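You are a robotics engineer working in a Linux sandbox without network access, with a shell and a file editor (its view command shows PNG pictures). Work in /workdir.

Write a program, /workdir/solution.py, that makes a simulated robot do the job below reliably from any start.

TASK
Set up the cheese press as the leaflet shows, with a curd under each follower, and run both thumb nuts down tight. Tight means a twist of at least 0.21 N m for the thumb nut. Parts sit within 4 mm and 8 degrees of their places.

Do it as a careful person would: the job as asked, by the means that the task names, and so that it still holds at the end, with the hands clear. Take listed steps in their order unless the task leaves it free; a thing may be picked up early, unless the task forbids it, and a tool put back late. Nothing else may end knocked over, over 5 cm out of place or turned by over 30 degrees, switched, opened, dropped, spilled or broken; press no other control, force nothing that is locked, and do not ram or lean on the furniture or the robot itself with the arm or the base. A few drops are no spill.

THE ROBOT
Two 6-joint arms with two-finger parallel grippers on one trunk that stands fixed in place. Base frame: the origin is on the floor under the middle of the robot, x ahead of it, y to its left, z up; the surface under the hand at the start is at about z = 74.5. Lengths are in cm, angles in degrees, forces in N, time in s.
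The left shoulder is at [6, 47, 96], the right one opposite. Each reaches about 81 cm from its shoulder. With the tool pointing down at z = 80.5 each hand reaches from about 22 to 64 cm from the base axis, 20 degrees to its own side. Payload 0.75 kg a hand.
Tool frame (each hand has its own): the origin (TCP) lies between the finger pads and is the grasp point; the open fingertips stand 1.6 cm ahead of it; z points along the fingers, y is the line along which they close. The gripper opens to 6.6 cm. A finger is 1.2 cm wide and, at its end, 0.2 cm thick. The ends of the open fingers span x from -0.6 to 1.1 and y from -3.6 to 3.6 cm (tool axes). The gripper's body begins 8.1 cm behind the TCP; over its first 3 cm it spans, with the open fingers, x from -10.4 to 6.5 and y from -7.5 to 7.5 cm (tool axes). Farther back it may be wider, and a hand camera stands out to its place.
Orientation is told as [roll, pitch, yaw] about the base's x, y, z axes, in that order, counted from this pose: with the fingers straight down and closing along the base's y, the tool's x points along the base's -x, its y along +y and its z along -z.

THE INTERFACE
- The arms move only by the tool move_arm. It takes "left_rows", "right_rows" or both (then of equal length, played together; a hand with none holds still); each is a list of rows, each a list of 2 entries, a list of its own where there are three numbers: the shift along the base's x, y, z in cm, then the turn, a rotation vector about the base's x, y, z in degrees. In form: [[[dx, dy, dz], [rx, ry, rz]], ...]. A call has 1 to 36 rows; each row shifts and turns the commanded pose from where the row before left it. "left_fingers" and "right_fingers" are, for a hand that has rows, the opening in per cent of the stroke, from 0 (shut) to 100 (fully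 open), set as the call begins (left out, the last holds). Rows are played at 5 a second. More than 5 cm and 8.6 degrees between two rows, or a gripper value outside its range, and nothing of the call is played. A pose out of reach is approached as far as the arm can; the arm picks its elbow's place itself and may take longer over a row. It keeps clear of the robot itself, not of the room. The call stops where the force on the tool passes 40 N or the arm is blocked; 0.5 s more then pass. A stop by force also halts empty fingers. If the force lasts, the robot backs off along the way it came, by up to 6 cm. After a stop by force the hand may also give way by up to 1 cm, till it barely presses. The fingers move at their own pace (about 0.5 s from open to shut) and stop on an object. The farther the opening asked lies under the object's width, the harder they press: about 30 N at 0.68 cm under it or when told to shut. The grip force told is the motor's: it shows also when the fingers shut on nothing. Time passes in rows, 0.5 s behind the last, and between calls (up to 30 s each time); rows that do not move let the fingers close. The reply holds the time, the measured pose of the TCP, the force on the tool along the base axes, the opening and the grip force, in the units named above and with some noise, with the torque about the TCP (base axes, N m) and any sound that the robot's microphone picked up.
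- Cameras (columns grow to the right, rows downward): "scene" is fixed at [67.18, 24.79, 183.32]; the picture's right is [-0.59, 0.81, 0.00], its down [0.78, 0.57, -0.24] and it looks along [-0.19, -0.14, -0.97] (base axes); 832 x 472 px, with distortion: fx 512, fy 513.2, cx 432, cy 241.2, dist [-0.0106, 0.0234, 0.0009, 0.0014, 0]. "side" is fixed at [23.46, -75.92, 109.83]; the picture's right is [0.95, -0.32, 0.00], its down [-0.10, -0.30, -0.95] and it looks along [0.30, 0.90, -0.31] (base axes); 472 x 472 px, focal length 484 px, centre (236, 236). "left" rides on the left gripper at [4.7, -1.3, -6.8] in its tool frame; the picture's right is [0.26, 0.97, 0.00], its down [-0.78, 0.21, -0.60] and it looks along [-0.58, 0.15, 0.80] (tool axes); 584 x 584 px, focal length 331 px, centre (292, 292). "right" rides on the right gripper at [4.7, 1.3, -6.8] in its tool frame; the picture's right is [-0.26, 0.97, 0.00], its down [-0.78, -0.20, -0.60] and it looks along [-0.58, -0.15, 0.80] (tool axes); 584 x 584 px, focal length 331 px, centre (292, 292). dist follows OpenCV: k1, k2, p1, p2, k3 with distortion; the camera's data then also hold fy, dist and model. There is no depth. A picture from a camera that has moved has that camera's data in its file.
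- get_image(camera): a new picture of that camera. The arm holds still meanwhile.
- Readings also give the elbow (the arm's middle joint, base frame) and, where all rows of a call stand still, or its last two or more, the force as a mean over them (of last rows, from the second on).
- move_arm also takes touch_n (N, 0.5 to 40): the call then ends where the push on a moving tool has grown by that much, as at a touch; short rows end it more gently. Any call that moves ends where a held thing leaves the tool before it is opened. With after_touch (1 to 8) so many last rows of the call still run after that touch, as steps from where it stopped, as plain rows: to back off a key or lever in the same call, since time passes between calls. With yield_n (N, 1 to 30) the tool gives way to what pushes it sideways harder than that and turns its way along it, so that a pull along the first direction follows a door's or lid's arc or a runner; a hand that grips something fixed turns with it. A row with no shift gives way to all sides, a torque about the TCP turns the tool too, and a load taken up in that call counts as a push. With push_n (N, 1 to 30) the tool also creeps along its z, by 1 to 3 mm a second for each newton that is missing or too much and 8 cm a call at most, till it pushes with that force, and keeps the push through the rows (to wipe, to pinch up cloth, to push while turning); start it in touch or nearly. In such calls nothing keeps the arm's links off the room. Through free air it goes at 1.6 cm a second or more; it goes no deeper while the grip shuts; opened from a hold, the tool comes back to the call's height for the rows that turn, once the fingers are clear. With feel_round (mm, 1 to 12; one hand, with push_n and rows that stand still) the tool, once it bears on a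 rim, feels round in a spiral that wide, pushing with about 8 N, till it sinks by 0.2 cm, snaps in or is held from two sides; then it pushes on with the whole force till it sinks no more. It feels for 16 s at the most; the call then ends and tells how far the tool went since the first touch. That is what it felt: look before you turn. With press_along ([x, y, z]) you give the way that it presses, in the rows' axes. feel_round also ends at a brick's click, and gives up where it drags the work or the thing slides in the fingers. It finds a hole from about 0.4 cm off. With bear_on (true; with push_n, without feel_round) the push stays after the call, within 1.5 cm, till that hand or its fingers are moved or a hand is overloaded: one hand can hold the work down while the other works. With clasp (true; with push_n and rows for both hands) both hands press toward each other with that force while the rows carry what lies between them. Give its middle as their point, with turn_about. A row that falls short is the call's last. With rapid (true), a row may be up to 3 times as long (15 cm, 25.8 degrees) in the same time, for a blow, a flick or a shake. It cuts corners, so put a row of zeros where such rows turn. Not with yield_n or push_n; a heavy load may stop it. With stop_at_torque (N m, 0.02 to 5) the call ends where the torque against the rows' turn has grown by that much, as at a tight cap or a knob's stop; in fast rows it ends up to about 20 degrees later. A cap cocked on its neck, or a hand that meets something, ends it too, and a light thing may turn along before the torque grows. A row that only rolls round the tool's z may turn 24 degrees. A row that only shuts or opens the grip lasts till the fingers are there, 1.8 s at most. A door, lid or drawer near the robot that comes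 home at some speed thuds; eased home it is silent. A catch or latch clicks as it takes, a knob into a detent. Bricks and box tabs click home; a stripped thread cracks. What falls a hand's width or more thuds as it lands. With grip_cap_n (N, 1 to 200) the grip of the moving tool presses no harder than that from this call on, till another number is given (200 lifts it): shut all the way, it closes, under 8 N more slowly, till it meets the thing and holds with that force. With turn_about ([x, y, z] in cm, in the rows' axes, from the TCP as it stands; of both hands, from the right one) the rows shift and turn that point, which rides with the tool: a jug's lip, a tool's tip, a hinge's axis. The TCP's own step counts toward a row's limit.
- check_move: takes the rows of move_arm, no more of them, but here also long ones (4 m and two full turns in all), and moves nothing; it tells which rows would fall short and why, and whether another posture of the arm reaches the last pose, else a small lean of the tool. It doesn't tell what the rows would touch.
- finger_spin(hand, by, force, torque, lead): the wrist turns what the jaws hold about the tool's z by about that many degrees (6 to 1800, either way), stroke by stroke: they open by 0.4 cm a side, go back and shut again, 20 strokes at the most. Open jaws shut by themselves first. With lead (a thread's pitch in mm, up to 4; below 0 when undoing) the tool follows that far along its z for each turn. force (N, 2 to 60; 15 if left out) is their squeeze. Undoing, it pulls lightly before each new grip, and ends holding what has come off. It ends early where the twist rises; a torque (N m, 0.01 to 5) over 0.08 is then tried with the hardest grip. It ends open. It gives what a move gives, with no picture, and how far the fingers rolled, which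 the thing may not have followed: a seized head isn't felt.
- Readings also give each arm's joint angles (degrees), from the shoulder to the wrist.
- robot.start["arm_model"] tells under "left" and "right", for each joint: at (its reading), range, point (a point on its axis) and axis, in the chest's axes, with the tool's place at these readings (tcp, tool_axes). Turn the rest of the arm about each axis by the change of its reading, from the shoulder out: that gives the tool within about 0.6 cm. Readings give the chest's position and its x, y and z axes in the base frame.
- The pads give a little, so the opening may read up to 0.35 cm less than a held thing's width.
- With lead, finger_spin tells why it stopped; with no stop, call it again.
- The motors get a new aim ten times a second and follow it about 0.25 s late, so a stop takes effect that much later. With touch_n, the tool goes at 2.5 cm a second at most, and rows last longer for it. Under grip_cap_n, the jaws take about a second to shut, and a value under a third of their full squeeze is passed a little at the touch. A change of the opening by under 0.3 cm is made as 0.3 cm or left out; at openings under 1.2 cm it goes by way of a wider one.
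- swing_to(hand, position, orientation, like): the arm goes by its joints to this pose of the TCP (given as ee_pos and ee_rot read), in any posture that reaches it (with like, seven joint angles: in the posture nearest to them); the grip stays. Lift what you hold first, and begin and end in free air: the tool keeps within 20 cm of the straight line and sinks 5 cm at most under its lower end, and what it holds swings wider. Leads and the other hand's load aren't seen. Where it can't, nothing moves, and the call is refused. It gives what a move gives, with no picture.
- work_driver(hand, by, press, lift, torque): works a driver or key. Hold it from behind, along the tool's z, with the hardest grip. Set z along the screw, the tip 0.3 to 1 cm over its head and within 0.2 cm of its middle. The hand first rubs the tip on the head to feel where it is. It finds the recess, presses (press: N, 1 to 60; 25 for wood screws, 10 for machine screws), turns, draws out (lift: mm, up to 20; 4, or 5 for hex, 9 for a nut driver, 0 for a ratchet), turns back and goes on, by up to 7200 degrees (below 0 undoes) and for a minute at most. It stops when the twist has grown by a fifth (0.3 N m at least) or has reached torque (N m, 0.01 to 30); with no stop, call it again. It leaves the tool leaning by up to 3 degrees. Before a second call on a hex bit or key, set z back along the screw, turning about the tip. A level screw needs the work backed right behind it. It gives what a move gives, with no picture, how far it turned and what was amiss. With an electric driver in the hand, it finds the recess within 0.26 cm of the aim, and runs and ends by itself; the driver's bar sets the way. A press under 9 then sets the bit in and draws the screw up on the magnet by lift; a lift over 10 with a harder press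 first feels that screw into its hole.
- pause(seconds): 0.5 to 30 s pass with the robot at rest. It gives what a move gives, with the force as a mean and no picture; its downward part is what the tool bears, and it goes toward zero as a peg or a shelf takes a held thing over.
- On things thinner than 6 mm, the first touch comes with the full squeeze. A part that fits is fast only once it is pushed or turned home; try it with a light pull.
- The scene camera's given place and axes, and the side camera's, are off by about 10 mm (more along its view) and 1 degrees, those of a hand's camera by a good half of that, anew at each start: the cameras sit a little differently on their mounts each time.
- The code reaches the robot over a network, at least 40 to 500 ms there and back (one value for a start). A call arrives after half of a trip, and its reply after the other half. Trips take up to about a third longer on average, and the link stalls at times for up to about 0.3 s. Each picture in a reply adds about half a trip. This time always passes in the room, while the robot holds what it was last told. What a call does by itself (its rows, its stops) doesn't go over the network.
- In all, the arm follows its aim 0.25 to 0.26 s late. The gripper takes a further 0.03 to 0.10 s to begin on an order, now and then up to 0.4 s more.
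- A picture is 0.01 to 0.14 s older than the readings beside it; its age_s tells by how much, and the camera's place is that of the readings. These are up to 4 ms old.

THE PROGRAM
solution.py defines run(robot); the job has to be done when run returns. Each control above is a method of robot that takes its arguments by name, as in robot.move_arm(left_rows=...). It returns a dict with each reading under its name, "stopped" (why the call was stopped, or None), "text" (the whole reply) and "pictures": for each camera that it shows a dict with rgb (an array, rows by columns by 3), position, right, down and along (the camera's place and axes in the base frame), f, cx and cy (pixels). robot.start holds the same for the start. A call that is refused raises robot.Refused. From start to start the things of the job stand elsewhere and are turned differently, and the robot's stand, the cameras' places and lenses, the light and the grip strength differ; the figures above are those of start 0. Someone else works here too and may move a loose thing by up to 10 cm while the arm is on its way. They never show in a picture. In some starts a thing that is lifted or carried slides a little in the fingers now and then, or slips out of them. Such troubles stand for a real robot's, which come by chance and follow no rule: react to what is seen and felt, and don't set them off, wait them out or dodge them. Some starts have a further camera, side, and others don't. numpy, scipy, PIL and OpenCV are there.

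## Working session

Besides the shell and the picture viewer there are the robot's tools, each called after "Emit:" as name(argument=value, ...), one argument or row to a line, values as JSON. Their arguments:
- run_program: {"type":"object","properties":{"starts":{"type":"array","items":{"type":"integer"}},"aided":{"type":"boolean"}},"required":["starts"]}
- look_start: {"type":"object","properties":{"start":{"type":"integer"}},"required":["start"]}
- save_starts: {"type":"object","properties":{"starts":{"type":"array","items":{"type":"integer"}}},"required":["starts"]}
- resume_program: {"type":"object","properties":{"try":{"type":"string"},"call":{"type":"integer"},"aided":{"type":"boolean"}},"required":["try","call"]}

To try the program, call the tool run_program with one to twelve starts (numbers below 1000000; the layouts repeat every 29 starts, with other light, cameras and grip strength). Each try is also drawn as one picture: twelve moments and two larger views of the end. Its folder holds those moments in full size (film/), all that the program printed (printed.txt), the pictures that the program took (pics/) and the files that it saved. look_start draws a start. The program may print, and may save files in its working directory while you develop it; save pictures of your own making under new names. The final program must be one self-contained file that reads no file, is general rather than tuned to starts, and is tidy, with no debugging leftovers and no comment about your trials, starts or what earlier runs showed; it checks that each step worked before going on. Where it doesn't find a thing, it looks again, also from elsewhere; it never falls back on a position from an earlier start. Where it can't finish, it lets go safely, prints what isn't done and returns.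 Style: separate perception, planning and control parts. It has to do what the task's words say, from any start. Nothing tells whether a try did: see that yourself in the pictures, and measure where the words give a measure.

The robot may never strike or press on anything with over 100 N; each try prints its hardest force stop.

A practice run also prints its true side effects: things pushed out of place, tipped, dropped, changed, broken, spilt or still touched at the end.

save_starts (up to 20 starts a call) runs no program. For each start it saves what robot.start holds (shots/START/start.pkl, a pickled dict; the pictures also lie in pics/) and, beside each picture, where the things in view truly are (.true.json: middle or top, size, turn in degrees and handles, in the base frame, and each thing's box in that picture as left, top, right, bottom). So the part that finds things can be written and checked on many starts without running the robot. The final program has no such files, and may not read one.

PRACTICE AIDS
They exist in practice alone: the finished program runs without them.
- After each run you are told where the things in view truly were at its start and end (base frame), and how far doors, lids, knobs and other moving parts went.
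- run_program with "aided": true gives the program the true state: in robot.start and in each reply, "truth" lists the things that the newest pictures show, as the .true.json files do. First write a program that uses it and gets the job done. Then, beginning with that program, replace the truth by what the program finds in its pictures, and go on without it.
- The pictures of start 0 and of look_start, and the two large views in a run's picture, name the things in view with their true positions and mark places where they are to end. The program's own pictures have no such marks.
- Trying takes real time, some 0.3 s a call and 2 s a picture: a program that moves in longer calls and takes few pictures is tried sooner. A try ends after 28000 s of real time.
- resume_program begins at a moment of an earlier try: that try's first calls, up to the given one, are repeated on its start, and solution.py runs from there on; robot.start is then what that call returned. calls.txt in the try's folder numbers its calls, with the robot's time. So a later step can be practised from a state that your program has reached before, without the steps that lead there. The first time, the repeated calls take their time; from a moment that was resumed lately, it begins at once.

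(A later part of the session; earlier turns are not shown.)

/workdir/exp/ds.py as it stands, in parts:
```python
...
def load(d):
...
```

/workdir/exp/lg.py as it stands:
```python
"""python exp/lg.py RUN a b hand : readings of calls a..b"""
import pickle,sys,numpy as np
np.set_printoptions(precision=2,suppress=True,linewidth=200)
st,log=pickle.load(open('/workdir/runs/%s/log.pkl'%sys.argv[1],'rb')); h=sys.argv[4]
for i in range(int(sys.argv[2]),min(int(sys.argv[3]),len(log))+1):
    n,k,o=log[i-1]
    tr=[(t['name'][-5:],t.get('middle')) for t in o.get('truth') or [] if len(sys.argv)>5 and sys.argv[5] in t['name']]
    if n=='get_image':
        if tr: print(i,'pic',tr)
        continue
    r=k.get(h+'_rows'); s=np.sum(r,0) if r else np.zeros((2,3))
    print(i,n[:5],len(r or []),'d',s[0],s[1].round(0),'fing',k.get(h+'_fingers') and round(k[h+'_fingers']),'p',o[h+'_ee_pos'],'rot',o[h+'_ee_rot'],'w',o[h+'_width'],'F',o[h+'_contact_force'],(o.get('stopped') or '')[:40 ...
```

```bash
cd /workdir && cat src/40_planning.py src/45_base.py
```

```text
# ======================================================================================
# PLANNING: room, grasps, routes and places
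# ======================================================================================

class Setback(Exception):
    """A step has not worked; it may work when it is tried again."""


class Scene:
    """The table and the things that stand on it."""

    def __init__(self, table, things):
        self.table, self.things = table, things

    def of(self, kind):
        return [thing for thing in self.things if thing.kind is kind]

    def without(self, *things):
        return Scene(self.table, [thing for thing in self.things if thing not in things])

    def lacks(self):
        """The kinds of part of which some have not been found."""
        return [kind for kind in KINDS if kind is not LEAFLET and len(self.of(kind)) < kind.count]

    def inset(self, points):
        """How far points lie inside the table's edge."""
        return -(points[..., :2] @ self.table.equations[:, :2].T + self.table.equations[:, 2]).max(-1)

    def clearance(self, points, reach=3.0, floor=TABLE_Z):
        """How far points are from the table and from all things, up to reach."""
        flat = points.reshape(-1, 3)
        room, low, high = np.minimum(flat[:, 2] - floor, reach), flat.min(0), flat.max(0)
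        for thing in self.things:
            skin = thing.pose(thing.shape.skin)
            first, last = skin.min(0) - reach, skin.max(0) + reach
            if np.all(first < high) and np.all(last > low):
                near = np.flatnonzero(flat[:, 2] < last[2])
                near = near[np.all((flat[near] > first) & (flat[near] < last), axis=1)]
                room[near] = np.minimum(room[near], thing.distance(flat[near]))
        return room.reshape(points.shape[:-1])

    def crowding(self, tools, opening):
        """A cost for how near the hand comes to anything at these poses; infinite if too near."""
        points, needs = Hand.points(opening)
        share = (self.clearance(np.array([tool(points) for tool in tools])) / needs).min()
        return np.inf if share < 1 else 0.8 * max(0, 2.4 - share) ** 2


def strain(eye, tool):
    """A cost for how awkward a pose is for an arm; infinite out of reach."""
    q = eye.told_joints(tool)
    if not eye.kinematics.allows(q):
        return np.inf
    excess = vec(55 - q[2], abs(q[3]) - 40, 35 - q[4], q[4] - 105, abs(q[5]) - 110, 180 - tool.tilt)
    return float(np.sum((np.maximum(excess, 0) / (18, 70, 14, 12, 60, 28)) ** 2))


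def cheapest(options, surcharge):
    """Of options (cost, value), the best once each value's surcharge has been added."""
    best = np.inf, None
    for cost, value in sorted(options, key=lambda option: option[0]):
        if cost >= best[0]:
            break
        best = min(best, (cost + surcharge(value), value), key=lambda option: option[0])
    return best


class Grip:
    """How the fingers take a kind of part.

    They close along its y at point, where it is width thick, with their tips depth beyond it and
    play to spare. The tool may be pitched about that line and, less safely, be rolled about the
    part's x or take hold one of slides along it. A soft part gives by give.
    """

    def __init__(self, point, depth, width, play, force, pitch, roll=0, step=15, headings=(0,), across=Hand.PAD_X, slides=(0,), give=0.0):
        self.point, self.depth, self.width, self.force, self.give = vec(*point), depth, width, force, give
        self.opening, self.pad = min(width + play, Hand.OPEN), vec(across, 0, Hand.TIP - depth)
        choices = itertools.product(headings, range(-pitch, pitch + 1, step), range(-roll, roll + 1, 5), slides)
        self.grasps = sorted((Grasp(self, *four) for four in choices), key=lambda grasp: grasp.risk)


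class Grasp:
    """One attitude of the tool on a part. Its holds are (cost, the tool's pose in the part's frame)."""

    def __init__(self, grip, heading, pitch, roll, slide):
        R = rotation(X * roll) @ rotation(Z * heading) @ Hand.DOWN @ rotation(Y * pitch)
        self.risk = (roll / 12) ** 2 + (slide / 3) ** 2
        self.hold = Pose(grip.point + X * slide - R @ grip.pad, R)
        overlap = grip.depth + min(0, 0.5 - grip.width / 2 * np.sin(np.radians(abs(roll))))
        self.holds = [(12 * (min(grip.depth, 0.6) - min(overlap - back, 0.6)) ** 2 + abs(back), self.hold.backed(back))
                      for back in np.arange(-0.6, 0.5, 0.15) if 0.05 < overlap - back < grip.depth + 0.01]


GRIPS = {
    BASE: Grip((ROD_X, 0, 10.8), 0.9, 2.0, 1.8, 30, 75, headings=range(0, 360, 15)),
    PAN: Grip((0, 4.36, 0.95), 0.45, 0.2, 1.7, 30, 60, 30, 10, headings=(0, 180)),
    MOLD: Grip((0, 2.95, 5.1), 0.8, 0.3, 1.8, 20, 45, headings=(0, 180)),
    CURD: Grip((0, 0, 3.1), 0.6, 5.3, 1.3, 3, 60, step=10, give=0.6),
    FOLLOWER: Grip((0, 0, 3.2), 1.2, 2.6, 1.6, 30, 60),
    BAR: Grip((0, 0, 0.8), 0.55, 3.38, 1.2, 30, 50, 45, 10, slides=(0, -2, 2, -4, 4, -6, 6, -7.5, 7.5, -9, 9)),
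    SPRING: Grip((0, 0, 1.7), 0.6, 1.9, 1.3, 20, 60),
    NUT: Grip((0, 0, 1.1), 0.7, 3.0, 1.4, 30, 60, headings=(7.5, 22.5, 37.5), across=0),
}
LOOK_BACK, HOVER, RELEASE = 7.0, 3.0, 0.8
NUT_TRAVEL, PITCH, TIGHT = 0.76, 0.125, 0.21
NUT_RUN = 360 * NUT_TRAVEL / PITCH


class Seat:
    """Where a part belongs: at an offset from the part in another seat, its host, or from the origin.

    The part meets the first edge entry above that place. The tool may lean by lean at most.
    run is the angle by which a nut has been turned down there.
    """

    def __init__(self, kind, host, offset, entry, lean=90):
        self.kind, self.host, self.offset, self.entry, self.lean = kind, host, offset, entry, lean
        self.part, self.run = None, 0.0

    @property
    def pose(self):
        """The part's level pose there, right under the mouth through which it goes in."""
        place = self.offset if self.host is None else self.host.part.pose @ self.offset
        return level_pose(place(Z * self.entry) - Z * self.entry, place.yaw)

    def holds(self, thing):
        """Whether a thing sits here. A nut may be anywhere on its thread; a curd need not be round."""
        pose, slack = self.kind.nearest(thing.pose, self.pose), 3 if self.kind is CURD else 1
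        off = self.pose.local(pose(self.kind.shape.middle)) - self.kind.shape.middle
        turn = abs(wrap(pose.yaw - self.pose.yaw)) if self.kind.period == OBLONG else 0
        height = max(off[2], -off[2] - NUT_TRAVEL * (self.kind is NUT))
        return max(norm(off[:2]) / 0.38, height / 0.45, max(pose.tilt, turn) / 6) < slack

    def is_blocked_by(self, thing):
        """Whether a thing lies in this place or in the way into it."""
        return any(thing.gap(Thing(self.kind, self.pose.shifted(Z * up))) < -0.1 for up in np.arange(0, self.entry + 0.5, 0.5))

    def covers(self, earlier):
        """Whether there is a part here that lies over the part in an earlier seat."""
        return self.part and norm((self.pose.p - earlier.pose.p)[:2]) < max(self.kind.shape.radius, earlier.kind.shape.radius)

    def release(self, hold):
        """How high above its place the part is let go, so that the fingers stay off a bare top or a mold's rim."""
        lowest = hold(Hand.points(GRIPS[self.kind].width + RELEASE)[0])[:, 2].min()
        if self.host is None:
            return max(0, 0.2 - lowest)
        return max(0, self.entry + 0.3 - lowest) if self.kind is CURD else 0


def leaflet_seats(base):
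    """The seats of the press in the leaflet's order, the base's own first."""
    def pair(kind, host, x, z, entry, **options):
        return [Seat(kind, host, Pose((end * x, 0, z)), entry, **options) for end in ENDS]

    stand = Seat(BASE, None, base.pose, 0)
    stand.part = base
    pan = Seat(PAN, stand, Pose(Z * DECK), 0.92)
    molds = pair(MOLD, stand, RING_X, DECK + PAN_FLOOR, 0.9)
    curd_top = MOLD_FLOOR + CURD.shape.height
    curds = [Seat(CURD, mold, Pose(Z * MOLD_FLOOR), MOLD.shape.height - MOLD_FLOOR) for mold in molds]
    followers = [Seat(FOLLOWER, mold, Pose(Z * curd_top), MOLD.shape.height - curd_top) for mold in molds]
    knob_top = DECK + PAN_FLOOR + curd_top + FOLLOWER.shape.height
    bar, bar_top = Seat(BAR, stand, Pose(Z * knob_top), ROD_TOP - knob_top), knob_top + BAR.shape.height
    springs = pair(SPRING, stand, ROD_X, bar_top, ROD_TOP - bar_top)
    return [stand, pan, *molds, *curds, *followers, bar, *springs, *pair(NUT, stand, ROD_X, ROD_TOP - 0.45, 0.45, lean=6)]


class Take:
    """A way for the arm with this eye to take a thing: hold is the tool's pose in the frame thing.pose @ turn."""

    def __init__(self, cost, eye, thing, turn, hold, risk):
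        self.cost, self.eye, self.thing, self.turn, self.hold, self.risk = cost, eye, thing, turn, hold, risk

    @property
    def tool(self):
        return self.thing.pose @ self.turn @ self.hold


def find_takes(scene, eyes, thing, spread=8):
    """For each grasp the best way to take a thing, as far as it costs at most spread more than the best of all."""
    def surcharge(take):
        way = [take.tool.backed(back) for back in (0, 0.7, 1.5, 3, 5, LOOK_BACK)]
        lifted = way[0].shifted(2 * Z)
        if np.isinf(strain(take.eye, way[0]) + strain(take.eye, way[-1]) + strain(take.eye, lifted)):
            return np.inf
        return scene.without(thing).crowding(way + [lifted], grip.opening) + scene.crowding(way[-1:], Hand.OPEN)

    grip, turns, takes, limit = GRIPS[thing.kind], thing.kind.symmetries(), [], np.inf
    for grasp, eye in itertools.product(grip.grasps, [eye for eye in eyes if norm(thing.middle - eye.kinematics.shoulder) < 88]):
        if grasp.risk < limit:
            costs = [grasp.risk + strain(eye, thing.pose @ turn @ grasp.hold) for turn in turns]
            cost, take = cheapest([(a + b, Take(0, eye, thing, turn, hold, grasp.risk))
                                   for a, turn in zip(costs, turns) for b, hold in grasp.holds if a + b < limit], surcharge)
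            if take:
                take.cost, limit = cost, min(limit, cost + spread)
                takes.append(take)
    return [take for take in takes if take.cost < limit]


class Carry:
    """A plan: a take, a seat, and the symmetry turn in which the part goes into it."""

    def __init__(self, cost, take=None, seat=None, turn=None):
        self.cost, self.take, self.seat, self.turn = cost, take, seat, turn


def plan_direct(scene, takes, seat):
    """The easiest carry that brings a thing straight into a seat."""
    def surcharge(option):
        take, turn = option
        way = [(seat.pose @ turn @ take.hold).shifted(Z * up) for up in np.linspace(seat.release(take.hold), seat.entry + HOVER, 6)]
        away = [way[0].backed(back) for back in (2, 4, LOOK_BACK)]
        if np.isinf(strain(take.eye, way[0]) + strain(take.eye, way[-1]) + strain(take.eye, away[-1])):
            return np.inf
        short_stroke = max(0, take.eye.told_joints(way[0])[5] + 30) / 80 if seat.host and seat.kind is NUT else 0
        return short_stroke + scene.without(take.thing).crowding(way + away, GRIPS[seat.kind].width + RELEASE)

    at_entry, turns = seat.pose.shifted(Z * seat.entry), seat.kind.symmetries(flips=False)
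    cost, option = cheapest([(take.cost + (2 * take.risk if seat.host else 0) + 1.5 * strain(take.eye, at_entry @ turn @ take.hold), (take, turn))
                             for take in takes if 180 - take.hold.tilt <= seat.lean for turn in turns], surcharge)
    return Carry(cost, option[0], seat, option[1]) if option else Carry(cost)


def free_spots(scene, thing):
    """Level poses on the table or on a board where a thing would stand clear of all others."""
    places = np.array([(x, y, TABLE_Z) for x in range(24, 64, 2) for y in range(-50, 51, 2)], float)
    for board in scene.of(BOARD):
        places[board.distance(places + 0.5 * Z) < 0, 2] += BOARD.shape.height
    foot = thing.shape.skin[::len(thing.shape.skin) // 60 + 1] * (1, 1, 0)
    loose, boards = scene.without(thing, *scene.of(BOARD)), Scene(scene.table, scene.of(BOARD))
    for yaw in range(0, OBLONG, 30) if thing.kind.period == OBLONG else (0,):
        feet = places[:, None] + level_pose(0 * Z, yaw)(foot)
        wider = places[:, None] + level_pose(0 * Z, yaw)(foot + unit(foot) * 1.2)
        even = np.ptp(np.sign(boards.clearance(wider * (1, 1, 0) + Z * (TABLE_Z + 0.5))), axis=1) == 0
        room = np.minimum(loose.clearance(feet + 1.2 * Z, 6, -np.inf).min(1), scene.inset(feet).min(1))
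        for place, gap in zip(places[even & (room > 2.5)], room[even & (room > 2.5)]):
            yield level_pose(place, yaw), gap


def plan_relay(scene, eyes, takes, seat):
    """A carry to a free spot from which the thing can better be brought into its seat."""
    def distance(eye, place):
        return norm((place - eye.kinematics.shoulder)[:2])

    takes = sorted(takes, key=lambda take: take.cost)[:20]
    first, thing, options = takes[0].eye, takes[0].thing, []
    second = min(eyes, key=lambda eye: distance(eye, seat.pose.p) - 8 * (eye is first))
    for pose, gap in free_spots(scene, thing):
        near, far = distance(first, pose.p), distance(second, pose.p)
        across = abs(np.sin(np.radians(pose.yaw - azimuth(pose.p - first.kinematics.shoulder)))) * (thing.kind.period == OBLONG)
        cost = (max(0, near - 54) / 7) ** 2 + (max(0, far - 50) / (4 if seat.lean > 20 else 2.5)) ** 2 + (max(0, 42 - min(near, far)) / 6) ** 2
        options.append((cost + 0.3 * (6 - gap) + 0.5 * across + 0.02 * norm(pose.p - thing.middle), pose))
    best, tried = Carry(np.inf), []
    for _, pose in sorted(options, key=lambda option: option[0]):
        if len(tried) >= (4 if best.take else 15):
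            break
        if all(norm(pose.p - other.p) > 5 or abs(wrap(pose.yaw - other.yaw)) > 40 for other in tried):
            tried.append(pose)
            carry = plan_direct(scene, takes, Seat(seat.kind, None, pose, 0.5))
            if carry.cost < best.cost:
                there = Thing(thing.kind, pose)
                later = Scene(scene.table, scene.without(thing).things + [there])
                carry.cost += plan_direct(later, find_takes(later, eyes, there, 3), seat).cost
                best = min(best, carry, key=lambda plan: plan.cost)
    return best


def plan_carry(scene, eyes, choices, seat):
    """The next carry that brings a thing into a seat, or nearer to it. choices: for each thing its takes."""
    best = plan_direct(scene, [take for takes in choices for take in takes], seat)
    for takes in filter(None, choices):
        if best.cost > min(take.cost for take in takes) + 7:
            relay = plan_relay(scene, eyes, takes, seat)
            relay.cost += 5
            best = min(best, relay, key=lambda plan: plan.cost)
    if best.take is None:
        raise Setback(f"no arm can bring a {seat.kind.name} to its place")
    return best


def plan_set_down(scene, take):
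    """A carry of a held thing to a free spot near by: upright if that can be, else as it hangs."""
    thing, tried = take.thing, []
    spots = sorted(free_spots(scene, thing), key=lambda spot: norm(spot[0].p - thing.middle) - 2 * spot[1])
    for pose, _ in spots:
        if len(tried) < 30 and all(norm(pose.p - other.p) > 4 or pose.yaw != other.yaw for other in tried):
            tried.append(pose)
    for pose in tried:
        carry = plan_direct(scene, [take], Seat(thing.kind, None, pose, 0.5))
        if carry.cost < 10:
            return carry
    hanging = Pose(R=thing.pose.R)
    lowest = hanging(np.vstack([thing.shape.skin, take.hold(Hand.points(Hand.OPEN)[0])]))[:, 2].min()
    hanging.p = -hanging(thing.shape.middle) * (1, 1, 0) - lowest * Z
    for pose in tried:
        if np.isfinite(strain(take.eye, level_pose(pose.p) @ hanging @ take.hold)):
            return Carry(0, take, Seat(thing.kind, None, level_pose(pose.p), 0.5), hanging)
    raise Setback(f"there is no room to set the {thing.kind.name} down")


def screwed(pose, angle):
    """A nut's pose when it has been turned down its rod by an angle."""
    return pose.turned(-Z * angle).shifted(-Z * PITCH * angle / 360)


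def plan_turning(eyes, nut):
    """The take of a nut on its rod: along the rod, with the pads on two lobes each."""
    hold = Pose(1.2 * Z, rotation(Z * 22.5) @ Hand.DOWN)
    takes = [Take(0, eye, nut, turn, hold, 0) for eye in eyes for turn in NUT.symmetries()]
    for take in takes:
        take.cost = strain(take.eye, take.tool) + strain(take.eye, take.tool.backed(LOOK_BACK))
        take.cost += abs(take.eye.told_joints(take.tool)[5] + 90) / 200
    best = min(takes, key=lambda take: take.cost)
    if np.isinf(best.cost):
        raise Setback("no arm reaches the thumb nut")
    return best


def span(a, b):
    """How far the hand's farthest parts go between two tool poses, roughly."""
    return max(norm(a.p - b.p), norm(rotation_vector(a.R @ b.R.T)) / 2.2)


def plan_route(scene, eye, start, goal, opening, load=()):
    """Joint readings from start to goal between which the hand and its load pass everything.

    The room that is asked for grows with the distance from both ends, and so does the height.
    """
    points, needs = Hand.points(opening)
    points, needs = np.vstack([points, np.reshape(load, (-1, 3))]), np.r_[needs, np.full(len(load), 0.1)]

    def measure(tools):
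        world = np.array([tool(points) for tool in tools])
        return (scene.clearance(world) - needs).min(1), world[..., 2].min(1) - TABLE_Z

    def detours(q):
        tool = eye.tool(q)
        inward = unit((eye.kinematics.shoulder - tool.p) * (1, 1, 0))
        for up, back in ((4, 0), (8, 0), (13, 0), (18, 0), (23, 0), (2, 7), (7, 9), (15, 13)):
            joints = (eye.told_joints(tool.shifted(up * Z + (back + more) * inward)) for more in range(0, 14, 2))
            yield from itertools.islice(filter(eye.kinematics.allows, joints), 1)

    ends = [eye.tool(start), eye.tool(goal)]
    end_room, end_height = measure(ends)
    stations = [start, goal, *detours(start), *detours(goal)]
    tools = [eye.tool(q) for q in stations]

    @functools.cache
    def shortfall(a, b):
        count = int(span(tools[a], tools[b]) / 1.2) + 2
        way = [eye.tool(q) for q in np.linspace(stations[a], stations[b], count)]
        room, height = measure(way)
        gone = np.array([[tool.p - end.p for end in ends] for tool in way])
        return max((np.minimum((end_room - 0.2 + 0.15 * norm(gone)).min(1), 1.3) - room).max(),
                   0.3 * (np.minimum((end_height - 1.5 + 0.6 * norm(gone[..., :2])).min(1), 8) - height).max())

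    ways = [(0, *vias, 1) for count in (0, 1, 2) for vias in itertools.permutations(range(2, len(stations)), count)]
    options = [(sum(span(tools[a], tools[b]) + 3 for a, b in zip(way, way[1:])), way) for way in ways]
    _, way = cheapest(options, lambda way: 150 * max(0, *map(shortfall, way, way[1:])))
    if max(map(shortfall, way, way[1:])) > 0.8:
        raise Setback("there is no free way for the arm")
    return [stations[i] for i in way]


STATIONS = ((32, 20, 98, 0, 0, 0), (27, 0, 98, 0, -52, 0), (36, 0, 98, 0, 137, 0), (40, 16, 98, 5, -50, 0), (50, 18, 99, 10, -85, 0),
            (50, 22, 99, 28, 50, 10), (57, 27, 98, 10, -10, -15), (59, 40, 98, 8, 60, 0), (55, 54, 99, 3, 90, 10),
            (44, 54, 98, 0, 20, 18), (34, 44, 102, -8, 10, -15), (42, 36, 108, 15, 55, 0), (47, 34, 98, -12, -25, 0))


def survey_poses(kinematics, lap):
    """Tool poses from which an arm's camera sees its half of the table; each lap has others.

    The right arm is half a lap ahead of the left, so that the two stay apart.
    """
    side, dice = np.sign(kinematics.shoulder[1]), np.random.default_rng(lap)
    stations = np.array(STATIONS, float) + (lap > 0) * dice.uniform((-3, -3, 0, 0, -25, -6), (1, 3, 2, 8, 15, 6), (len(STATIONS), 6))
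    stations = np.roll(stations * (1, side, 1, 1, side, side), 0 if side > 0 else -7, axis=0)
    return [kinematics.facing(station[:3], *station[3:]) for station in stations]


def rest_pose(kinematics):
    """Where a hand waits, out of the other's way."""
    return kinematics.facing(vec(33, kinematics.shoulder[1], 101))


def base_awkwardness(eyes, poses):
    """For poses of the base, how badly the arms reach its rods and the places of its molds."""
    places = np.array([pose(np.outer((-ROD_X, ROD_X, -RING_X, RING_X, 0), X)) for pose in poses])
    reach = np.array([norm((places - eye.kinematics.shoulder)[..., :2]) for eye in eyes])
    nuts = reach[..., :2].min(0)
    cost = ((np.maximum(nuts - 49, 0) / 3) ** 2).sum(1) + 100 * (nuts.max(1) > 55.5)
    cost += ((np.maximum(reach[..., 2:] - 52, 0) / 5) ** 2).sum((0, 2))
    return cost + ((np.maximum(reach[..., :2] - 60, 0) / 8) ** 2).sum((0, 2))


def base_goals(scene, eyes, base):
    """Poses on the bare table at which the press can be worked on, the best first."""
    poses = [level_pose((x, y, base.pose.p[2]), base.pose.yaw + turn)
             for x in np.arange(27, 47, 1.0) for y in np.arange(-14, 15, 1.0) for turn in range(-90, 91, 10)]
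    cost = base_awkwardness(eyes, poses)
    cost += [0.01 * abs(wrap(pose.yaw - base.pose.yaw)) + 0.02 * norm(pose.p - base.pose.p) for pose in poses]
    order = np.argsort(cost)[:4000]
    rim = BASE.shape.solids[0].rim(0.1, 0.6, 1.0)[0]
    rims = np.array([poses[i](rim) for i in order])
    rest = scene.without(base)
    room = rest.clearance(rims, 5, -np.inf).min(1)
    parts = rest.without(*scene.of(BOARD)).clearance(rims + Z, 5, -np.inf).min(1)
    covers = [any(np.all(np.abs(poses[i].local(thing.middle))[:2] < (12, 7)) for thing in rest.things) for i in order]
    inset = scene.inset(rims).min(1)
    cost = cost[order] + 0.3 * (5 - parts) ** 2 + np.maximum(2.5 - np.minimum(room, inset), 0) ** 2
    cost[(room < 1.2) | (inset < 1.0) | covers] = np.inf
    return [poses[order[i]] for i in np.argsort(cost) if cost[i] < 100]


def base_way(start, goal, lift, count):
    """Poses of the base from start to goal, lift above them; it turns mostly on the second half."""
    shares = np.linspace(0, 1, count)
    shares = shares ** 2 * (3 - 2 * shares)
    return [Pose(start.toward(goal, share).p + Z * lift, start.toward(goal, share ** 1.5).R) for share in shares]


def plan_base_move(scene, eyes, base):
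    """A goal for the base, how high to lift it, and for each arm the tool's pose in the base's frame."""
    rest, grip, tried = scene.without(base), GRIPS[BASE], []
    for goal in base_goals(scene, eyes, base):
        if len(tried) >= 25:
            break
        if any(norm(goal.p - other.p) < 2.5 and abs(wrap(goal.yaw - other.yaw)) < 15 for other in tried):
            continue
        tried.append(goal)
        underside = box_points((-11.7, -6.5, 0), (11.7, 6.5, 0.1), 0.8)
        underside = np.vstack([underside, underside + 2.4 * Z])
        for lift in (2.5, 4, 5.5, 7, 8.5, 10):
            way = base_way(base.pose, goal, lift, 16)
            if rest.clearance(np.array([pose(underside) for pose in way])).min() > 1.4:
                break
        way = [base.pose, *way[::3], goal]
        plans = []
        for turns in itertools.permutations(BASE.symmetries()):
            cost, tools = two_hands(scene, eyes, base, way, [[turn @ grasp.hold for grasp in grip.grasps] for turn in turns])
            plans.append((cost, tools))
        cost, tools = min(plans, key=lambda plan: plan[0])
        if cost < 16 + len(tried):
            return goal, lift, tools
    raise Setback("the base cannot be brought within reach")


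def two_hands(scene, eyes, base, way, choices):
    """The cheapest pair of holds with which both arms can follow the base along a way."""
    def costs(eye, hold):
        for pose in (way[0], way[-1], *way[1:-1]):
            yield strain(eye, pose @ hold)
        for pose in (way[0], way[-1]):
            yield strain(eye, (pose @ hold).backed(LOOK_BACK))

    def worst(eye, hold):
        finite = list(itertools.takewhile(np.isfinite, costs(eye, hold)))
        return max(finite) if len(finite) == len(way) + 2 else np.inf

    def surcharge(pair):
        if min(Hand.SHAPE.distance(pair[0].local(pair[1].backed(back)(Hand.BODY))).min() for back in (-LOOK_BACK, 0, LOOK_BACK)) < 3:
            return np.inf
        ends = [(way[0] @ hold).backed(back) for hold in pair for back in (0, 2, 4, LOOK_BACK)]
        along = [pose @ hold for pose in way for hold in pair]
        return scene.crowding(ends, GRIPS[BASE].opening) + scene.without(base).crowding(along, GRIPS[BASE].opening)

    options = [sorted(((worst(eye, hold), hold) for hold in holds), key=lambda option: option[0])[:15] for eye, holds in zip(eyes, choices)]
    return cheapest([(a[0] + b[0], (a[1], b[1])) for a, b in itertools.product(*options)], surcharge)
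```

```bash
cd /workdir && export OMP_NUM_THREADS=1; for s in 6 10 12; do echo "=== $s"; grep -v "stopped: None" runs/028_start$s/dev.txt | grep -B26 -m1 "not between" | sed -E 's/ +/ /g' | cut -c1-150; done
```

```text
=== 6
 fit#129 base n1 sup 0.72 moved [-0.08 -0.04 -0.02] turned [-0. 0.1 -0. ] tilt 0.1 at [30.18 0.22 83.19]
 fit#130 thumb nut n1 sup 0.70 moved [ 0.03 0.01 -0.13] turned [-0. 0.2 -0.1] tilt 0.2 at [29.44 9.86 93.46]
 fit#131 base n2 sup 0.76 moved [-0. 0. -0.02] turned [0. 0. 0.] tilt 0.1 at [30.18 0.23 83.16]
 settle left: 4 calls, miss 0.13 -> 0.03 off [-0.02 -0.03 0.03] rot [-0.5 -0.2 0. ]
 play [421 892s] left rows 4 free False at [29.52 9.98 94.09] off [0.01 0. 0.43] F [-4.3, 6.1, -2.5]
 roll 229.6 open 0.0 -> j6 159.2 twist 0.03 w 2.99 F [-4.9, 6.8, -5.5]
 fit#132 base n1 sup 0.75 moved [ 0.06 0.07 -0.02] turned [ 0. -0. 0.1] tilt 0.2 at [30.24 0.29 83.14]
 fit#133 thumb nut n1 sup 0.71 moved [0.03 0.12 0.01] turned [-0.4 -0.4 -0.5] tilt 0.7 at [29.4 9.99 92.34]
 PUT off [0.05 0. 0.03] tilt 0.7
checkpoint 426 time 901.0 cpu 117
[426 901s] TIGHTEN
[428 912s] REACH right thumb nut lean 0 roll 0 p [0. 0. 1.2] cost 0.1 tool tilt 0
 fit#134 thumb nut n1 sup 0.73 moved [0.04 0. 0.01] turned [-0.6 0.1 -0.2] tilt 0.6 at [31.08 -9.35 92.34]
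 fit#135 thumb nut n2 sup 0.71 moved [ 0. -0.01 0. ] turned [-0.6 0.2 0.1] tilt 1.3 at [31.09 -9.36 92.35]
 settle right: 0 calls, miss 0.10 -> 0.10 off [ 0.07 0.06 -0.03] rot [ 0.1 -0.3 0.1]
 play [436 928s] right rows 5 free False at [31.06 -9.38 92.83] off [-0.03 -0.02 0.13] F [-4.7, -6.9, -3.1]
 roll -45.0 open 4.4 -> j6 -123.6 twist 0.00 w 4.39 F [1.1, 1.5, 0.6]
 roll 270.0 open 0.0 -> j6 144.9 twist 0.09 w 2.92 F [-3.3, -5.1, -0.3]
 fit#136 thumb nut n1 sup 0.49 moved [-0.26 -0.04 0.04] turned [-0. 0.1 -0.3] tilt 1.1 at [30.81 -9.41 92.29]
 roll -270.0 open 4.4 -> j6 -124.2 twist 0.02 w 4.39 F [1.0, -0.3, -0.8]
 roll 270.0 open 0.0 -> j6 144.4 twist 0.06 w 2.92 F [-4.7, -4.6, -2.9]
 fit#137 thumb nut n1 sup 0.49 moved [-0.05 -0.12 -0. ] turned [-0. 0.1 -0.3] tilt 1.1 at [30.77 -9.56 92.19]
 play [445 950s] right rows 1 free False at [30.73 -9.58 92.61] off [-0.04 -0.04 0.04] F [-0.7, -2.3, -1.2]
 roll -270.0 open 4.4 -> j6 -124.4 twist -0.00 w 4.43 F [1.5, 2.1, 0.0]
 roll 270.0 open 0.0 -> j6 144.1 twist 0.03 w 2.92 F [-4.8, -4.2, -0.2]
 fit#138 thumb nut n1 sup 0.15 moved [0. 0. 0.] turned [0. 0. 0.] tilt 1.1 at [30.79 -9.55 92.1 ] FAILED
[449 961s] SETBACK the thumb nut is not between the fingers
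=== 10
 play [501 1050s] left rows 5 free False at [29.79 14.38 92.8 ] off [-0.15 0.08 0.06] F [-0.7, -0.3, 0.1]
 roll -45.0 open 4.4 -> j6 -154.1 twist 0.01 w 4.39 F [-0.3, -0.8, 0.5]
 roll 270.0 open 0.0 -> j6 114.5 twist 0.08 w 2.99 F [-3.2, 2.7, 0.1]
 fit#145 thumb nut n1 sup 0.41 moved [-0.22 0.15 0.03] turned [ 0. -0.1 0.9] tilt 1.3 at [29.7 14.43 92.33]
 play [506 1060s] left rows 1 free False at [29.91 14.37 92.64] off [ 0.2 -0.06 -0. ] F [2.1, -2.5, 0.9]
 play [507 1061s] left rows 1 free False at [29.59 14.5 92.64] off [-0.13 0.06 0. ] F [-0.3, 0.8, -1.7]
 roll -270.0 open 4.4 -> j6 -153.7 twist 0.06 w 4.39 F [0.9, -3.0, 0.1]
 roll 270.0 open 0.0 -> j6 114.8 twist 0.10 w 2.99 F [-2.8, 1.2, 1.0]
 fit#146 thumb nut n1 sup 0.42 moved [-0.17 0.28 0.03] turned [ 0. -0. 0.] tilt 1.3 at [29.54 14.7 92.27]
 roll -270.0 open 4.4 -> j6 -153.6 twist 0.05 w 4.39 F [0.9, -2.9, 0.5]
 roll 270.0 open 0.0 -> j6 114.5 twist 0.11 w 2.99 F [-1.1, 0.7, -0.9]
 fit#147 thumb nut n1 sup 0.48 moved [-0.23 0.02 -0. ] turned [-0. 0. 0.] tilt 1.3 at [29.33 14.73 92.17]
 roll -270.0 open 4.4 -> j6 -153.9 twist -0.02 w 4.39 F [1.4, -0.6, -0.3]
 roll 270.0 open 0.0 -> j6 115.2 twist 0.05 w 2.99 F [-1.5, 0.7, -0.7]
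 fit#148 thumb nut n1 sup 0.45 moved [-0.03 -0.04 0.01] turned [-0. 0.1 2.5] tilt 1.3 at [29.3 14.71 92.09]
 roll -270.0 open 4.4 -> j6 -154.0 twist -0.02 w 4.39 F [0.4, 1.4, -1.4]
 roll 270.0 open 0.0 -> j6 114.5 twist 0.04 w 3.03 F [-3.2, 7.1, -0.7]
 fit#149 thumb nut n1 sup 0.54 moved [0.07 0.09 0.01] turned [ 0.1 -0.1 4.9] tilt 1.4 at [29.34 14.79 92.01]
 roll -270.0 open 4.4 -> j6 -153.9 twist 0.02 w 4.45 F [6.0, -6.0, 1.1]
 roll 270.0 open 0.0 -> j6 114.7 twist 0.07 w 3.03 F [-1.1, 2.4, 1.0]
 fit#150 thumb nut n1 sup 0.63 moved [-0.19 -0.01 0.02] turned [ 0. -0.1 2.1] tilt 1.4 at [29.16 14.76 91.94]
 play [528 1117s] left rows 1 free False at [29.34 14.8 92.56] off [0.16 0.02 0.2 ] F [1.3, -0.7, 1.7]
 play [529 1119s] left rows 1 free False at [29.1 14.96 92.31] off [-0.07 0.18 -0.05] F [-3.3, 3.8, -1.8]
 roll -135.0 open 4.4 -> j6 -19.0 twist -0.01 w 4.45 F [2.7, -3.7, 1.7]
 roll 135.0 open 0.0 -> j6 114.5 twist 0.11 w 3.03 F [-0.4, 1.1, 1.3]
 fit#151 thumb nut n1 sup 0.13 moved [0. 0. 0.] turned [0. 0. 0.] tilt 1.4 at [29.15 14.8 91.89] FAILED
[533 1135s] SETBACK the thumb nut is not between the fingers
=== 12
 fit#129 thumb nut n1 sup 0.74 moved [ 0.07 0.09 -0.02] turned [ -1.3 -1. -14.3] tilt 2.6 at [29.1 10.09 92.56]
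 PUT off [ 0.11 -0.03 -0.01] tilt 2.6
checkpoint 399 time 769.6 cpu 147
[399 770s] TIGHTEN
[401 780s] REACH right thumb nut lean 0 roll 0 p [0. 0. 1.2] cost 0.0 tool tilt 0
 fit#130 thumb nut n1 sup 0.56 moved [-0.06 -0.14 -0.02] turned [-0.4 -0.3 0.1] tilt 0.5 at [29.43 -9.72 92.57]
 fit#131 thumb nut n2 sup 0.55 moved [-0.01 -0.01 -0.01] turned [-0.4 -0.1 -0. ] tilt 1.0 at [29.42 -9.73 92.56]
 settle right: 0 calls, miss 0.08 -> 0.08 off [0.08 0.02 0.02] rot [ 0. -0.1 0.1]
 play [409 795s] right rows 5 free False at [29.46 -9.65 92.99] off [0.04 0.07 0.09] F [1.4, 1.6, 1.0]
 roll -45.0 open 4.4 -> j6 -124.1 twist 0.01 w 4.39 F [1.4, 2.1, 1.1]
 roll 270.0 open 0.0 -> j6 144.6 twist -0.03 w 2.97 F [0.6, -0.2, 0.1]
 fit#132 thumb nut n1 sup 0.36 moved [ 0.01 -0.09 0.03] turned [0. 0.1 2.2] tilt 0.9 at [29.43 -9.84 92.49]
 play [414 802s] right rows 1 free False at [29.39 -9.86 92.88] off [-0.04 -0.03 0.02] F [-1.4, -3.5, -2.9]
 roll -270.0 open 4.4 -> j6 -124.0 twist 0.02 w 4.37 F [0.5, -0.7, -0.4]
 roll 270.0 open 0.0 -> j6 144.5 twist -0.00 w 2.98 F [0.9, 2.9, -0.2]
 fit#133 thumb nut n1 sup 0.35 moved [-0.19 -0.05 0.02] turned [0. 0. 0.9] tilt 0.9 at [29.26 -9.89 92.42]
 roll -270.0 open 4.4 -> j6 -124.2 twist -0.01 w 4.38 F [0.7, 0.6, 0.0]
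 roll 270.0 open 0.0 -> j6 144.3 twist -0.01 w 2.98 F [-5.6, -5.4, -3.5]
 fit#134 thumb nut n1 sup 0.36 moved [-0.12 -0.18 -0.04] turned [ 0.1 -0.1 2.3] tilt 0.8 at [ 29.14 -10.05 92.28]
 play [423 821s] right rows 1 free False at [ 29.13 -10.07 92.68] off [-0. -0.02 0.04] F [3.0, 4.2, 1.5]
 roll -270.0 open 4.4 -> j6 -124.2 twist -0.02 w 4.38 F [2.1, 3.6, 1.4]
 roll 270.0 open 0.0 -> j6 144.1 twist -0.03 w 2.92 F [-1.1, -2.5, 0.6]
 fit#135 thumb nut n1 sup 0.39 moved [-0.11 -0.05 0.02] turned [0.1 0.1 3.8] tilt 0.7 at [ 29.01 -10.1 92.21]
 roll -270.0 open 4.4 -> j6 -123.8 twist 0.03 w 4.42 F [-2.0, -3.4, -2.7]
 roll 270.0 open 0.0 -> j6 144.2 twist 0.04 w 2.90 F [-2.0, -1.9, 0.1]
 fit#136 thumb nut n1 sup 0.13 moved [0. 0. 0.] turned [0. 0. 0.] tilt 0.7 at [ 29.01 -10.11 92.11] FAILED
[431 838s] SETBACK the thumb nut is not between the fingers
```

```bash
cd /workdir && export OMP_NUM_THREADS=1; python - <<'E'
import pickle,numpy as np
for r,a,b in (('028_start12',395,432),('028_start10',490,534),('028_start6',426,450)):
    st,log=pickle.load(open('runs/%s/log.pkl'%r,'rb'))
    print(r)
    for i in range(a,b):
        n,k,o=log[i-1]
        if n=='get_image':
            T=o.get('truth') or []
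            print(i,k['camera'],[(t['name'][-4:],t.get('middle',t.get('centre')),t.get('turn',t.get('yaw'))) for t in T if t['name'] in('thumb nut','press base') or 'base' in t['name'] or 'nut' in t['name']])
print(T[0])
E
```

```text
028_start12
399 left [('base', [29.9, 0.3, 83.3], 92.0), (' nut', [30.2, -9.4, 92.4], 92.0), (' nut', [29.6, 10.0, 92.5], 98.0)]
404 right [('base', [29.9, 0.3, 83.3], 92.0), (' nut', [30.2, -9.4, 92.4], 92.0), (' nut', [29.6, 10.0, 92.5], 98.0)]
406 right [('base', [29.9, 0.3, 83.3], 92.0), (' nut', [30.2, -9.4, 92.4], 92.0), (' nut', [29.6, 10.0, 92.5], 98.0)]
413 right [('base', [29.9, 0.3, 83.3], 92.0), (' nut', [30.2, -9.3, 92.3], -176.0), (' nut', [29.6, 10.0, 92.5], 98.0)]
418 right [('base', [29.8, 0.3, 83.3], 91.0), (' nut', [30.1, -9.4, 92.2], -83.0), (' nut', [29.6, 10.0, 92.5], 97.0)]
422 right [('base', [29.8, 0.1, 83.3], 91.0), (' nut', [29.9, -9.6, 92.1], 10.0), (' nut', [29.6, 9.8, 92.5], 97.0)]
427 right [('base', [29.7, 0.1, 83.3], 91.0), (' nut', [29.8, -9.6, 92.1], 104.0), (' nut', [29.6, 9.8, 92.5], 96.0)]
431 right [('base', [29.4, -0.1, 83.3], 89.0), (' nut', [29.1, -9.8, 92.0], -163.0), (' nut', [29.6, 9.6, 92.5], 95.0)]
028_start10
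492 right [('base', [30.2, 4.6, 83.3], -83.0), (' nut', [31.3, -5.0, 91.7], -118.0), (' nut', [29.1, 14.2, 92.4], -168.0)]
496 left [('base', [30.2, 4.6, 83.3], -83.0), (' nut', [31.3, -5.0, 91.7], -118.0), (' nut', [29.1, 14.2, 92.4], -168.0)]
498 left [('base', [30.2, 4.6, 83.3], -83.0), (' nut', [31.3, -5.0, 91.7], -118.0), (' nut', [29.1, 14.2, 92.4], -168.0)]
505 left [('base', [30.2, 4.9, 83.3], -83.0), (' nut', [31.4, -4.8, 91.7], -117.0), (' nut', [28.9, 14.5, 92.3], -76.0)]
511 left [('base', [30.1, 5.1, 83.3], -82.0), (' nut', [31.4, -4.5, 91.7], -117.0), (' nut', [28.7, 14.7, 92.2], 15.0)]
515 left [('base', [30.0, 5.1, 83.3], -81.0), (' nut', [31.4, -4.4, 91.7], -116.0), (' nut', [28.5, 14.7, 92.1], 107.0)]
519 left [('base', [30.0, 5.2, 83.3], -81.0), (' nut', [31.4, -4.4, 91.7], -116.0), (' nut', [28.5, 14.7, 92.0], -160.0)]
523 left [('base', [30.0, 5.2, 83.3], -81.0), (' nut', [31.4, -4.4, 91.7], -116.0), (' nut', [28.5, 14.8, 92.0], -65.0)]
527 left [('base', [29.9, 5.2, 83.3], -81.0), (' nut', [31.4, -4.4, 91.7], -116.0), (' nut', [28.4, 14.8, 91.9], 28.0)]
533 left [('base', [29.6, 5.3, 83.3], -80.0), (' nut', [31.3, -4.2, 91.7], -115.0), (' nut', [27.8, 14.9, 91.8], -102.0)]
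028_start6
426 left [('base', [30.1, 0.1, 83.3], -86.0), (' nut', [29.4, 9.7, 92.4], 66.0), (' nut', [30.9, -9.6, 92.4], 134.0)]
431 right [('base', [30.1, 0.1, 83.3], -86.0), (' nut', [29.4, 9.7, 92.4], 66.0), (' nut', [30.9, -9.6, 92.4], 134.0)]
433 right [('base', [30.1, 0.1, 83.3], -86.0), (' nut', [29.4, 9.7, 92.4], 66.0), (' nut', [30.9, -9.6, 92.4], 134.0)]
440 right [('base', [30.0, 0.0, 83.3], -86.0), (' nut', [29.4, 9.7, 92.4], 66.0), (' nut', [30.6, -9.7, 92.3], -136.0)]
444 right [('base', [30.0, -0.2, 83.3], -87.0), (' nut', [29.4, 9.5, 92.4], 66.0), (' nut', [30.5, -9.8, 92.2], -44.0)]
449 right [('base', [29.7, -0.3, 83.3], -88.0), (' nut', [29.4, 9.4, 92.4], 64.0), (' nut', [30.0, -10.0, 92.1], 44.0)]
{'name': 'cheese press base', 'centre': [29.7, -0.3, 83.3], 'size': [23.5, 13.0, 17.6], 'yaw': -88.0, 'tilt': 0, 'foot_top_z': [74.5, 92.1]}
```

```bash
cd /workdir && export OMP_NUM_THREADS=1; grep -v "stopped: None" runs/028_start12/dev.txt | grep -A42 -m1 "not between" | sed -E 's/ +/ /g' | cut -c1-150; echo; echo ==== 8; grep -v "stopped: None" runs/028_start8/dev.txt | grep -A48 -m1 "not between" | sed -E 's/ +/ /g' | cut -c1-150
```

```text
[431 838s] SETBACK the thumb nut is not between the fingers
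checkpoint 431 time 838.1 cpu 148
 play [433 842s] right rows 6 free False at [ 28.94 -10.03 95.26] off [-0.16 -0.12 -1.35] F [-0.5, 0.2, -14.6]
 fit#137 base n5 sup 0.10 moved [0. 0. 0.] turned [0. 0. 0.] tilt 0.3 at [28.96 -0.09 83.41] FAILED
 identify base [60. 32.25 74.03] -> None
 identify base [29.25 -3.25 74.03] -> None
 identify base [60. 35. 74.03] -> None
 identify base [ 59.5 -24.25 74.03] -> None
 identify base [ 59.25 -26.75 74.03] -> None
 identify base [ 45. -23.25 74.03] -> None
 identify base [54.75 27.25 74.03] -> None
 identify base [ 45.25 -21.25 74.03] -> None
 fit#138 thumb nut n1 sup 0.08 moved [0. 0. 0.] turned [0. 0. 0.] tilt 2.6 at [28.69 9.73 92.56] FAILED
 fit#139 thumb nut n1 sup 0.07 moved [0. 0. 0.] turned [0. 0. 0.] tilt 0.7 at [ 29.01 -10.11 92.11] FAILED
 fit#140 spring n2 sup 0.06 moved [0. 0. 0.] turned [0. 0. 0.] tilt 0.7 at [28.72 9.62 89.46] FAILED
 fit#141 spring n1 sup 0.04 moved [0. 0. 0.] turned [0. 0. 0.] tilt 0.4 at [29.13 -9.84 89.49] FAILED
 fit#142 bar n4 sup 0.24 moved [0. 0. 0.] turned [0. 0. 0.] tilt 0.3 at [28.94 -0.05 87.25] FAILED
 fit#143 follower n5 sup 0.07 moved [0. 0. 0.] turned [0. 0. 0.] tilt 0.4 at [28.69 3.39 84.28] FAILED
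 fit#144 follower n4 sup 0.04 moved [0. 0. 0.] turned [0. 0. 0.] tilt 0.6 at [28.92 -3.81 84.32] FAILED
 fit#145 curd n5 sup 0.09 moved [0. 0. 0.] turned [0. 0. 0.] tilt 0.9 at [28.79 3.37 80.09] FAILED
 fit#146 curd n5 sup 0.05 moved [0. 0. 0.] turned [0. 0. 0.] tilt 0.4 at [29. -3.93 80.08] FAILED
 fit#147 mold n5 sup 0.08 moved [0. 0. 0.] turned [0. 0. 0.] tilt 2.1 at [28.7 3.58 80.55] FAILED
 fit#148 mold n5 sup 0.06 moved [0. 0. 0.] turned [0. 0. 0.] tilt 0.6 at [28.92 -3.89 80.6 ] FAILED
 fit#149 whey pan n5 sup 0.10 moved [0. 0. 0.] turned [0. 0. 0.] tilt 0.5 at [28.99 0.04 78. ] FAILED
 identify whey pan [ 46.75 -15.5 74.5 ] -> None
 identify whey pan [ 43.25 -18.75 74.5 ] -> None
 identify whey pan [46.75 65.25 74.5 ] -> None
 identify whey pan [51. 65. 74.5] -> None
 identify whey pan [44.25 65. 74.5 ] -> None
 identify whey pan [50. 67. 75.5] -> None
 identify whey pan [ 61.5 -15.75 75.5 ] -> None
 identify whey pan [59.75 24.5 75. ] -> None
 identify mold [ 59. -60. 74.5] -> None
 identify mold [68.75 -1.25 75.5 ] -> None
 identify mold [70.37 17.62 77.59] -> None
 identify mold [ 41.25 -62.25 75. ] -> None
 identify mold [ 72.5 -59.75 75.5 ] -> None
 identify mold [ 42.75 -55.5 74.5 ] -> None
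 identify mold [ 79.75 -53.75 75.5 ] -> None
 identify mold [ 32.75 -20.25 75. ] -> None
 identify mold [ 67.75 -59.5 75. ] -> None
 identify curd [68.75 -1. 75.5 ] -> None
 identify curd [47.5 65.5 75.5] -> None

==== 8
[530 1162s] SETBACK the thumb nut is not between the fingers
checkpoint 530 time 1162.3 cpu 125
 play [532 1167s] right rows 7 free False at [28.22 -7.22 96.91] off [-0.06 -0.12 0.27] F [-2.8, -4.6, -3.6]
 fit#152 base n5 sup 0.60 moved [-0.27 -0.21 0.01] turned [ 0. 0.1 -2.1] tilt 0.0 at [28.63 1.87 83.27]
 fit#153 thumb nut n2 sup 0.52 moved [-0.08 -0.05 0.01] turned [0.3 0.1 1.1] tilt 0.9 at [27.58 -7.35 92.32]
 fit#154 thumb nut n1 sup 0.60 moved [ 0.02 0.04 -0.17] turned [-0. -0. 11.1] tilt 1.2 at [29.52 11.58 91.59]
 fit#155 spring n3 sup 0.27 moved [0. 0. 0.] turned [0. 0. 0.] tilt 0.1 at [27.72 -7.83 89.4 ] FAILED
 identify spring [ 19.75 -15.25 74.5 ] -> None
 identify spring [ 14.5 -18. 75.48] -> None
 identify spring [ 30. -11.5 75.5] -> None
 identify thumb nut [ 19.75 -15.75 74.5 ] -> None
 identify thumb nut [ 26. -26. 75.5] -> None
 identify thumb nut [26.4 27.4 76.21] -> None
 identify thumb nut [ 30. -10.68 76.21] -> None
 identify thumb nut [ 56.85 -56.1 76.21] -> None
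 identify thumb nut [24.9 23.6 76.21] -> None
 identify thumb nut [16.5 -1.5 75.5] -> None
 identify thumb nut [ 26.65 -28.4 76.21] -> None
 fit#156 spring n3 sup 0.26 moved [0. 0. 0.] turned [0. 0. 0.] tilt 0.0 at [27.71 -7.78 89.35] FAILED
 fit#157 thumb nut n1 sup 0.80 moved [-0.14 0.44 -0.1 ] turned [ 0.8 0.5 -10.4] tilt 1.0 at [27.58 -7.34 92.32]
 fit#158 base n6 sup 0.59 moved [-0.01 0. -0.01] turned [ 0. -0. 0.1] tilt 0.0 at [28.62 1.87 83.26]
 fit#159 thumb nut n5 sup 0.51 moved [ 0. -0. -0.01] turned [-0.1 -0. -0. ] tilt 0.8 at [27.58 -7.34 92.31]
 fit#160 thumb nut n4 sup 0.43 moved [-0.02 -0.07 0.1 ] turned [ 0.1 -0.2 -0.1] tilt 1.4 at [29.47 11.51 91.68]
 identify spring [ 15.5 -13.25 75.48] -> None
 fit#161 spring n6 sup 0.32 moved [0. 0. 0.] turned [0. 0. 0.] tilt 0.0 at [27.72 -7.78 89.34] FAILED
 fit#162 base n6 sup 0.60 moved [ 0.02 0.01 -0.02] turned [ 0. -0. 0.1] tilt 0.0 at [28.64 1.89 83.25]
 fit#163 thumb nut n6 sup 0.51 moved [ 0. -0. -0.] turned [-0.1 -0.1 0. ] tilt 0.7 at [27.58 -7.34 92.31]
 fit#164 thumb nut n5 sup 0.45 moved [-0.01 -0.02 0.04] turned [ 0.1 -0.1 -0.2] tilt 1.5 at [29.47 11.51 91.7 ]
 fit#165 spring n6 sup 0.37 moved [0. 0. 0.] turned [0. 0. 0.] tilt 0.0 at [27.75 -7.77 89.32] FAILED
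[653 1452s] SETBACK a spring is not to be seen
checkpoint 653 time 1451.8 cpu 171
 fit#166 base n5 sup 0.58 moved [-0.01 -0.03 0.01] turned [ 0. -0. -0.1] tilt 0.0 at [28.63 1.86 83.26]
 fit#167 thumb nut n4 sup 0.50 moved [-0.02 0.01 0.01] turned [ 0.1 -0. -0.1] tilt 0.8 at [27.56 -7.34 92.31]
 fit#168 thumb nut n2 sup 0.60 moved [0.22 0.36 0.04] turned [-1.6 1.5 0.5] tilt 0.9 at [29.69 11.84 91.75]
 identify spring [ 32.31 -13.31 76.48] -> None
 identify spring [ 20. -12.25 74.5 ] -> None
 identify spring [ 18.5 -12. 75.48] -> None
 fit#169 spring n4 sup 0.45 moved [0.04 0.13 0.21] turned [-0.8 -0. 0. ] tilt 0.8 at [27.77 -7.68 89.54]
 base [28.63 1.86 83.26] yaw -95 tilt 0 sup 0.58
 board [ 53.33 -23.39 75.44] yaw 88 tilt 1 sup 0.64
 board [52.46 34.12 74.95] yaw 90 tilt 0 sup 0.63
 leaflet [72.37 4.41 78.25] yaw -91 tilt 60 sup 0.55
 whey pan [28.64 1.87 77.78] yaw -95 tilt 0 sup 0.82
 mold [28.93 5.46 80.4 ] yaw -110 tilt 0 sup 0.82
 mold [28.2 -1.79 80.46] yaw -80 tilt 1 sup 0.84
 curd [28.33 -1.53 79.87] yaw -50 tilt 0 sup 0.80
 curd [29.01 5.42 79.86] yaw 40 tilt 1 sup 0.82
 follower [28.16 -1.89 84.14] yaw -80 tilt 1 sup 0.62
 follower [28.93 5.58 84.1 ] yaw 40 tilt 0 sup 0.69
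```

```bash
cd /workdir && export OMP_NUM_THREADS=1; cat > exp/tr.py <<'E'
"""python exp/tr.py RUN a b name... : truth of things in the pictures of calls a..b, when it changes"""
import pickle,sys,numpy as np
st,log=pickle.load(open('/workdir/runs/%s/log.pkl'%sys.argv[1],'rb')); last={}
for i in range(int(sys.argv[2]),min(int(sys.argv[3]),len(log))+1):
    n,k,o=log[i-1]
    if n=='get_image':
        for name in sys.argv[4:]:
            T=[(t.get('middle',t.get('centre')),t.get('yaw'),t.get('tilt')) for t in o.get('truth') or [] if name in t['name']]
            if T and T!=last.get(name): print(i,k['camera'],name,T); last[name]=T
E
python exp/tr.py 028_start12 431 480 base; python exp/lg.py 028_start12 428 440 right; tail -12 runs/028_start12/printed.txt
```

```text
431 right base [([29.4, -0.1, 83.3], 89.0, 0)]
437 left base [([29.8, -3.1, 83.3], 93.0, 0)]
428 move_ 13 d [0. 0. 0.] [ 18. -24. 268.] fing 67 p [29.22, -9.1, 92.84] rot [-3.7, -4.7, 177.8] w 4.42 F [-2.0, -3.4, -2.7] 
429 move_ 13 d [0. 0. 0.] [ -18.   24. -268.] fing 0.0 p [29.0, -9.06, 92.76] rot [-5.0, 3.9, -90.6] w 2.9 F [-2.0, -1.9, 0.1] 
430 move_ 1 d [0 0 0] [0 0 0] fing 67 p [29.12, -9.14, 92.75] rot [-4.7, 3.6, -91.2] w 4.42 F [-3.1, -3.8, -6.4] 
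432 move_ 1 d [0 0 0] [0 0 0] fing 79 p [29.17, -9.17, 92.74] rot [-4.7, 3.6, -91.4] w 5.21 F [0.8, 1.1, -2.8] 
433 move_ 9 d [-0.2   0.08  4.33] [ 0. -0.  1.] fing None p [28.95, -9.12, 95.37] rot [-5.6, 2.3, -90.7] w 5.21 F [-0.5, 0.2, -14.6] 
434 move_ 31 d [  4.85 -36.97   3.09] [  3. -16.  87.] fing None p [34.06, -45.93, 100.91] rot [6.8, -2.1, -2.7] w 5.22 F [1.8, -0.4, -0.2] 
435 move_ 1 d [0 0 0] [0 0 0] fing 100 p [34.08, -45.92, 100.91] rot [6.8, -2.1, -2.7] w 6.6 F [3.9, -0.9, 2.7] 
436 move_ 15 d [25.23  7.64  0.04] [ -5. -22.  63.] fing None p [59.14, -38.39, 100.12] rot [-6.3, -16.2, 63.3] w 6.6 F [-3.2, -0.7, -0.7] 
439 move_ 14 d [ -5.51 -17.68   1.06] [ 5. -3. -2.] fing None p [53.63, -55.91, 100.89] rot [-6.1, -22.4, 61.6] w 6.6 F [-3.3, 1.1, -4.8] 
Setback: the thumb nut is not between the fingers
Setback: a whey pan is not to be seen
Setback: a whey pan is not to be seen
Setback: a whey pan is not to be seen
Setback: a whey pan is not to be seen
Not done: a whey pan is not in its place; a mold is not in its place; a mold is not in its place; a curd is not in its place; a curd is not in its place; a follower is not in its place; a follower is not in its place; a bar is not in its place; a spring is not in its place; a spring is not in its place; a thumb nut is not in its place; a thumb nut is not in its place; the thumb nuts are not both known to be tight
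```

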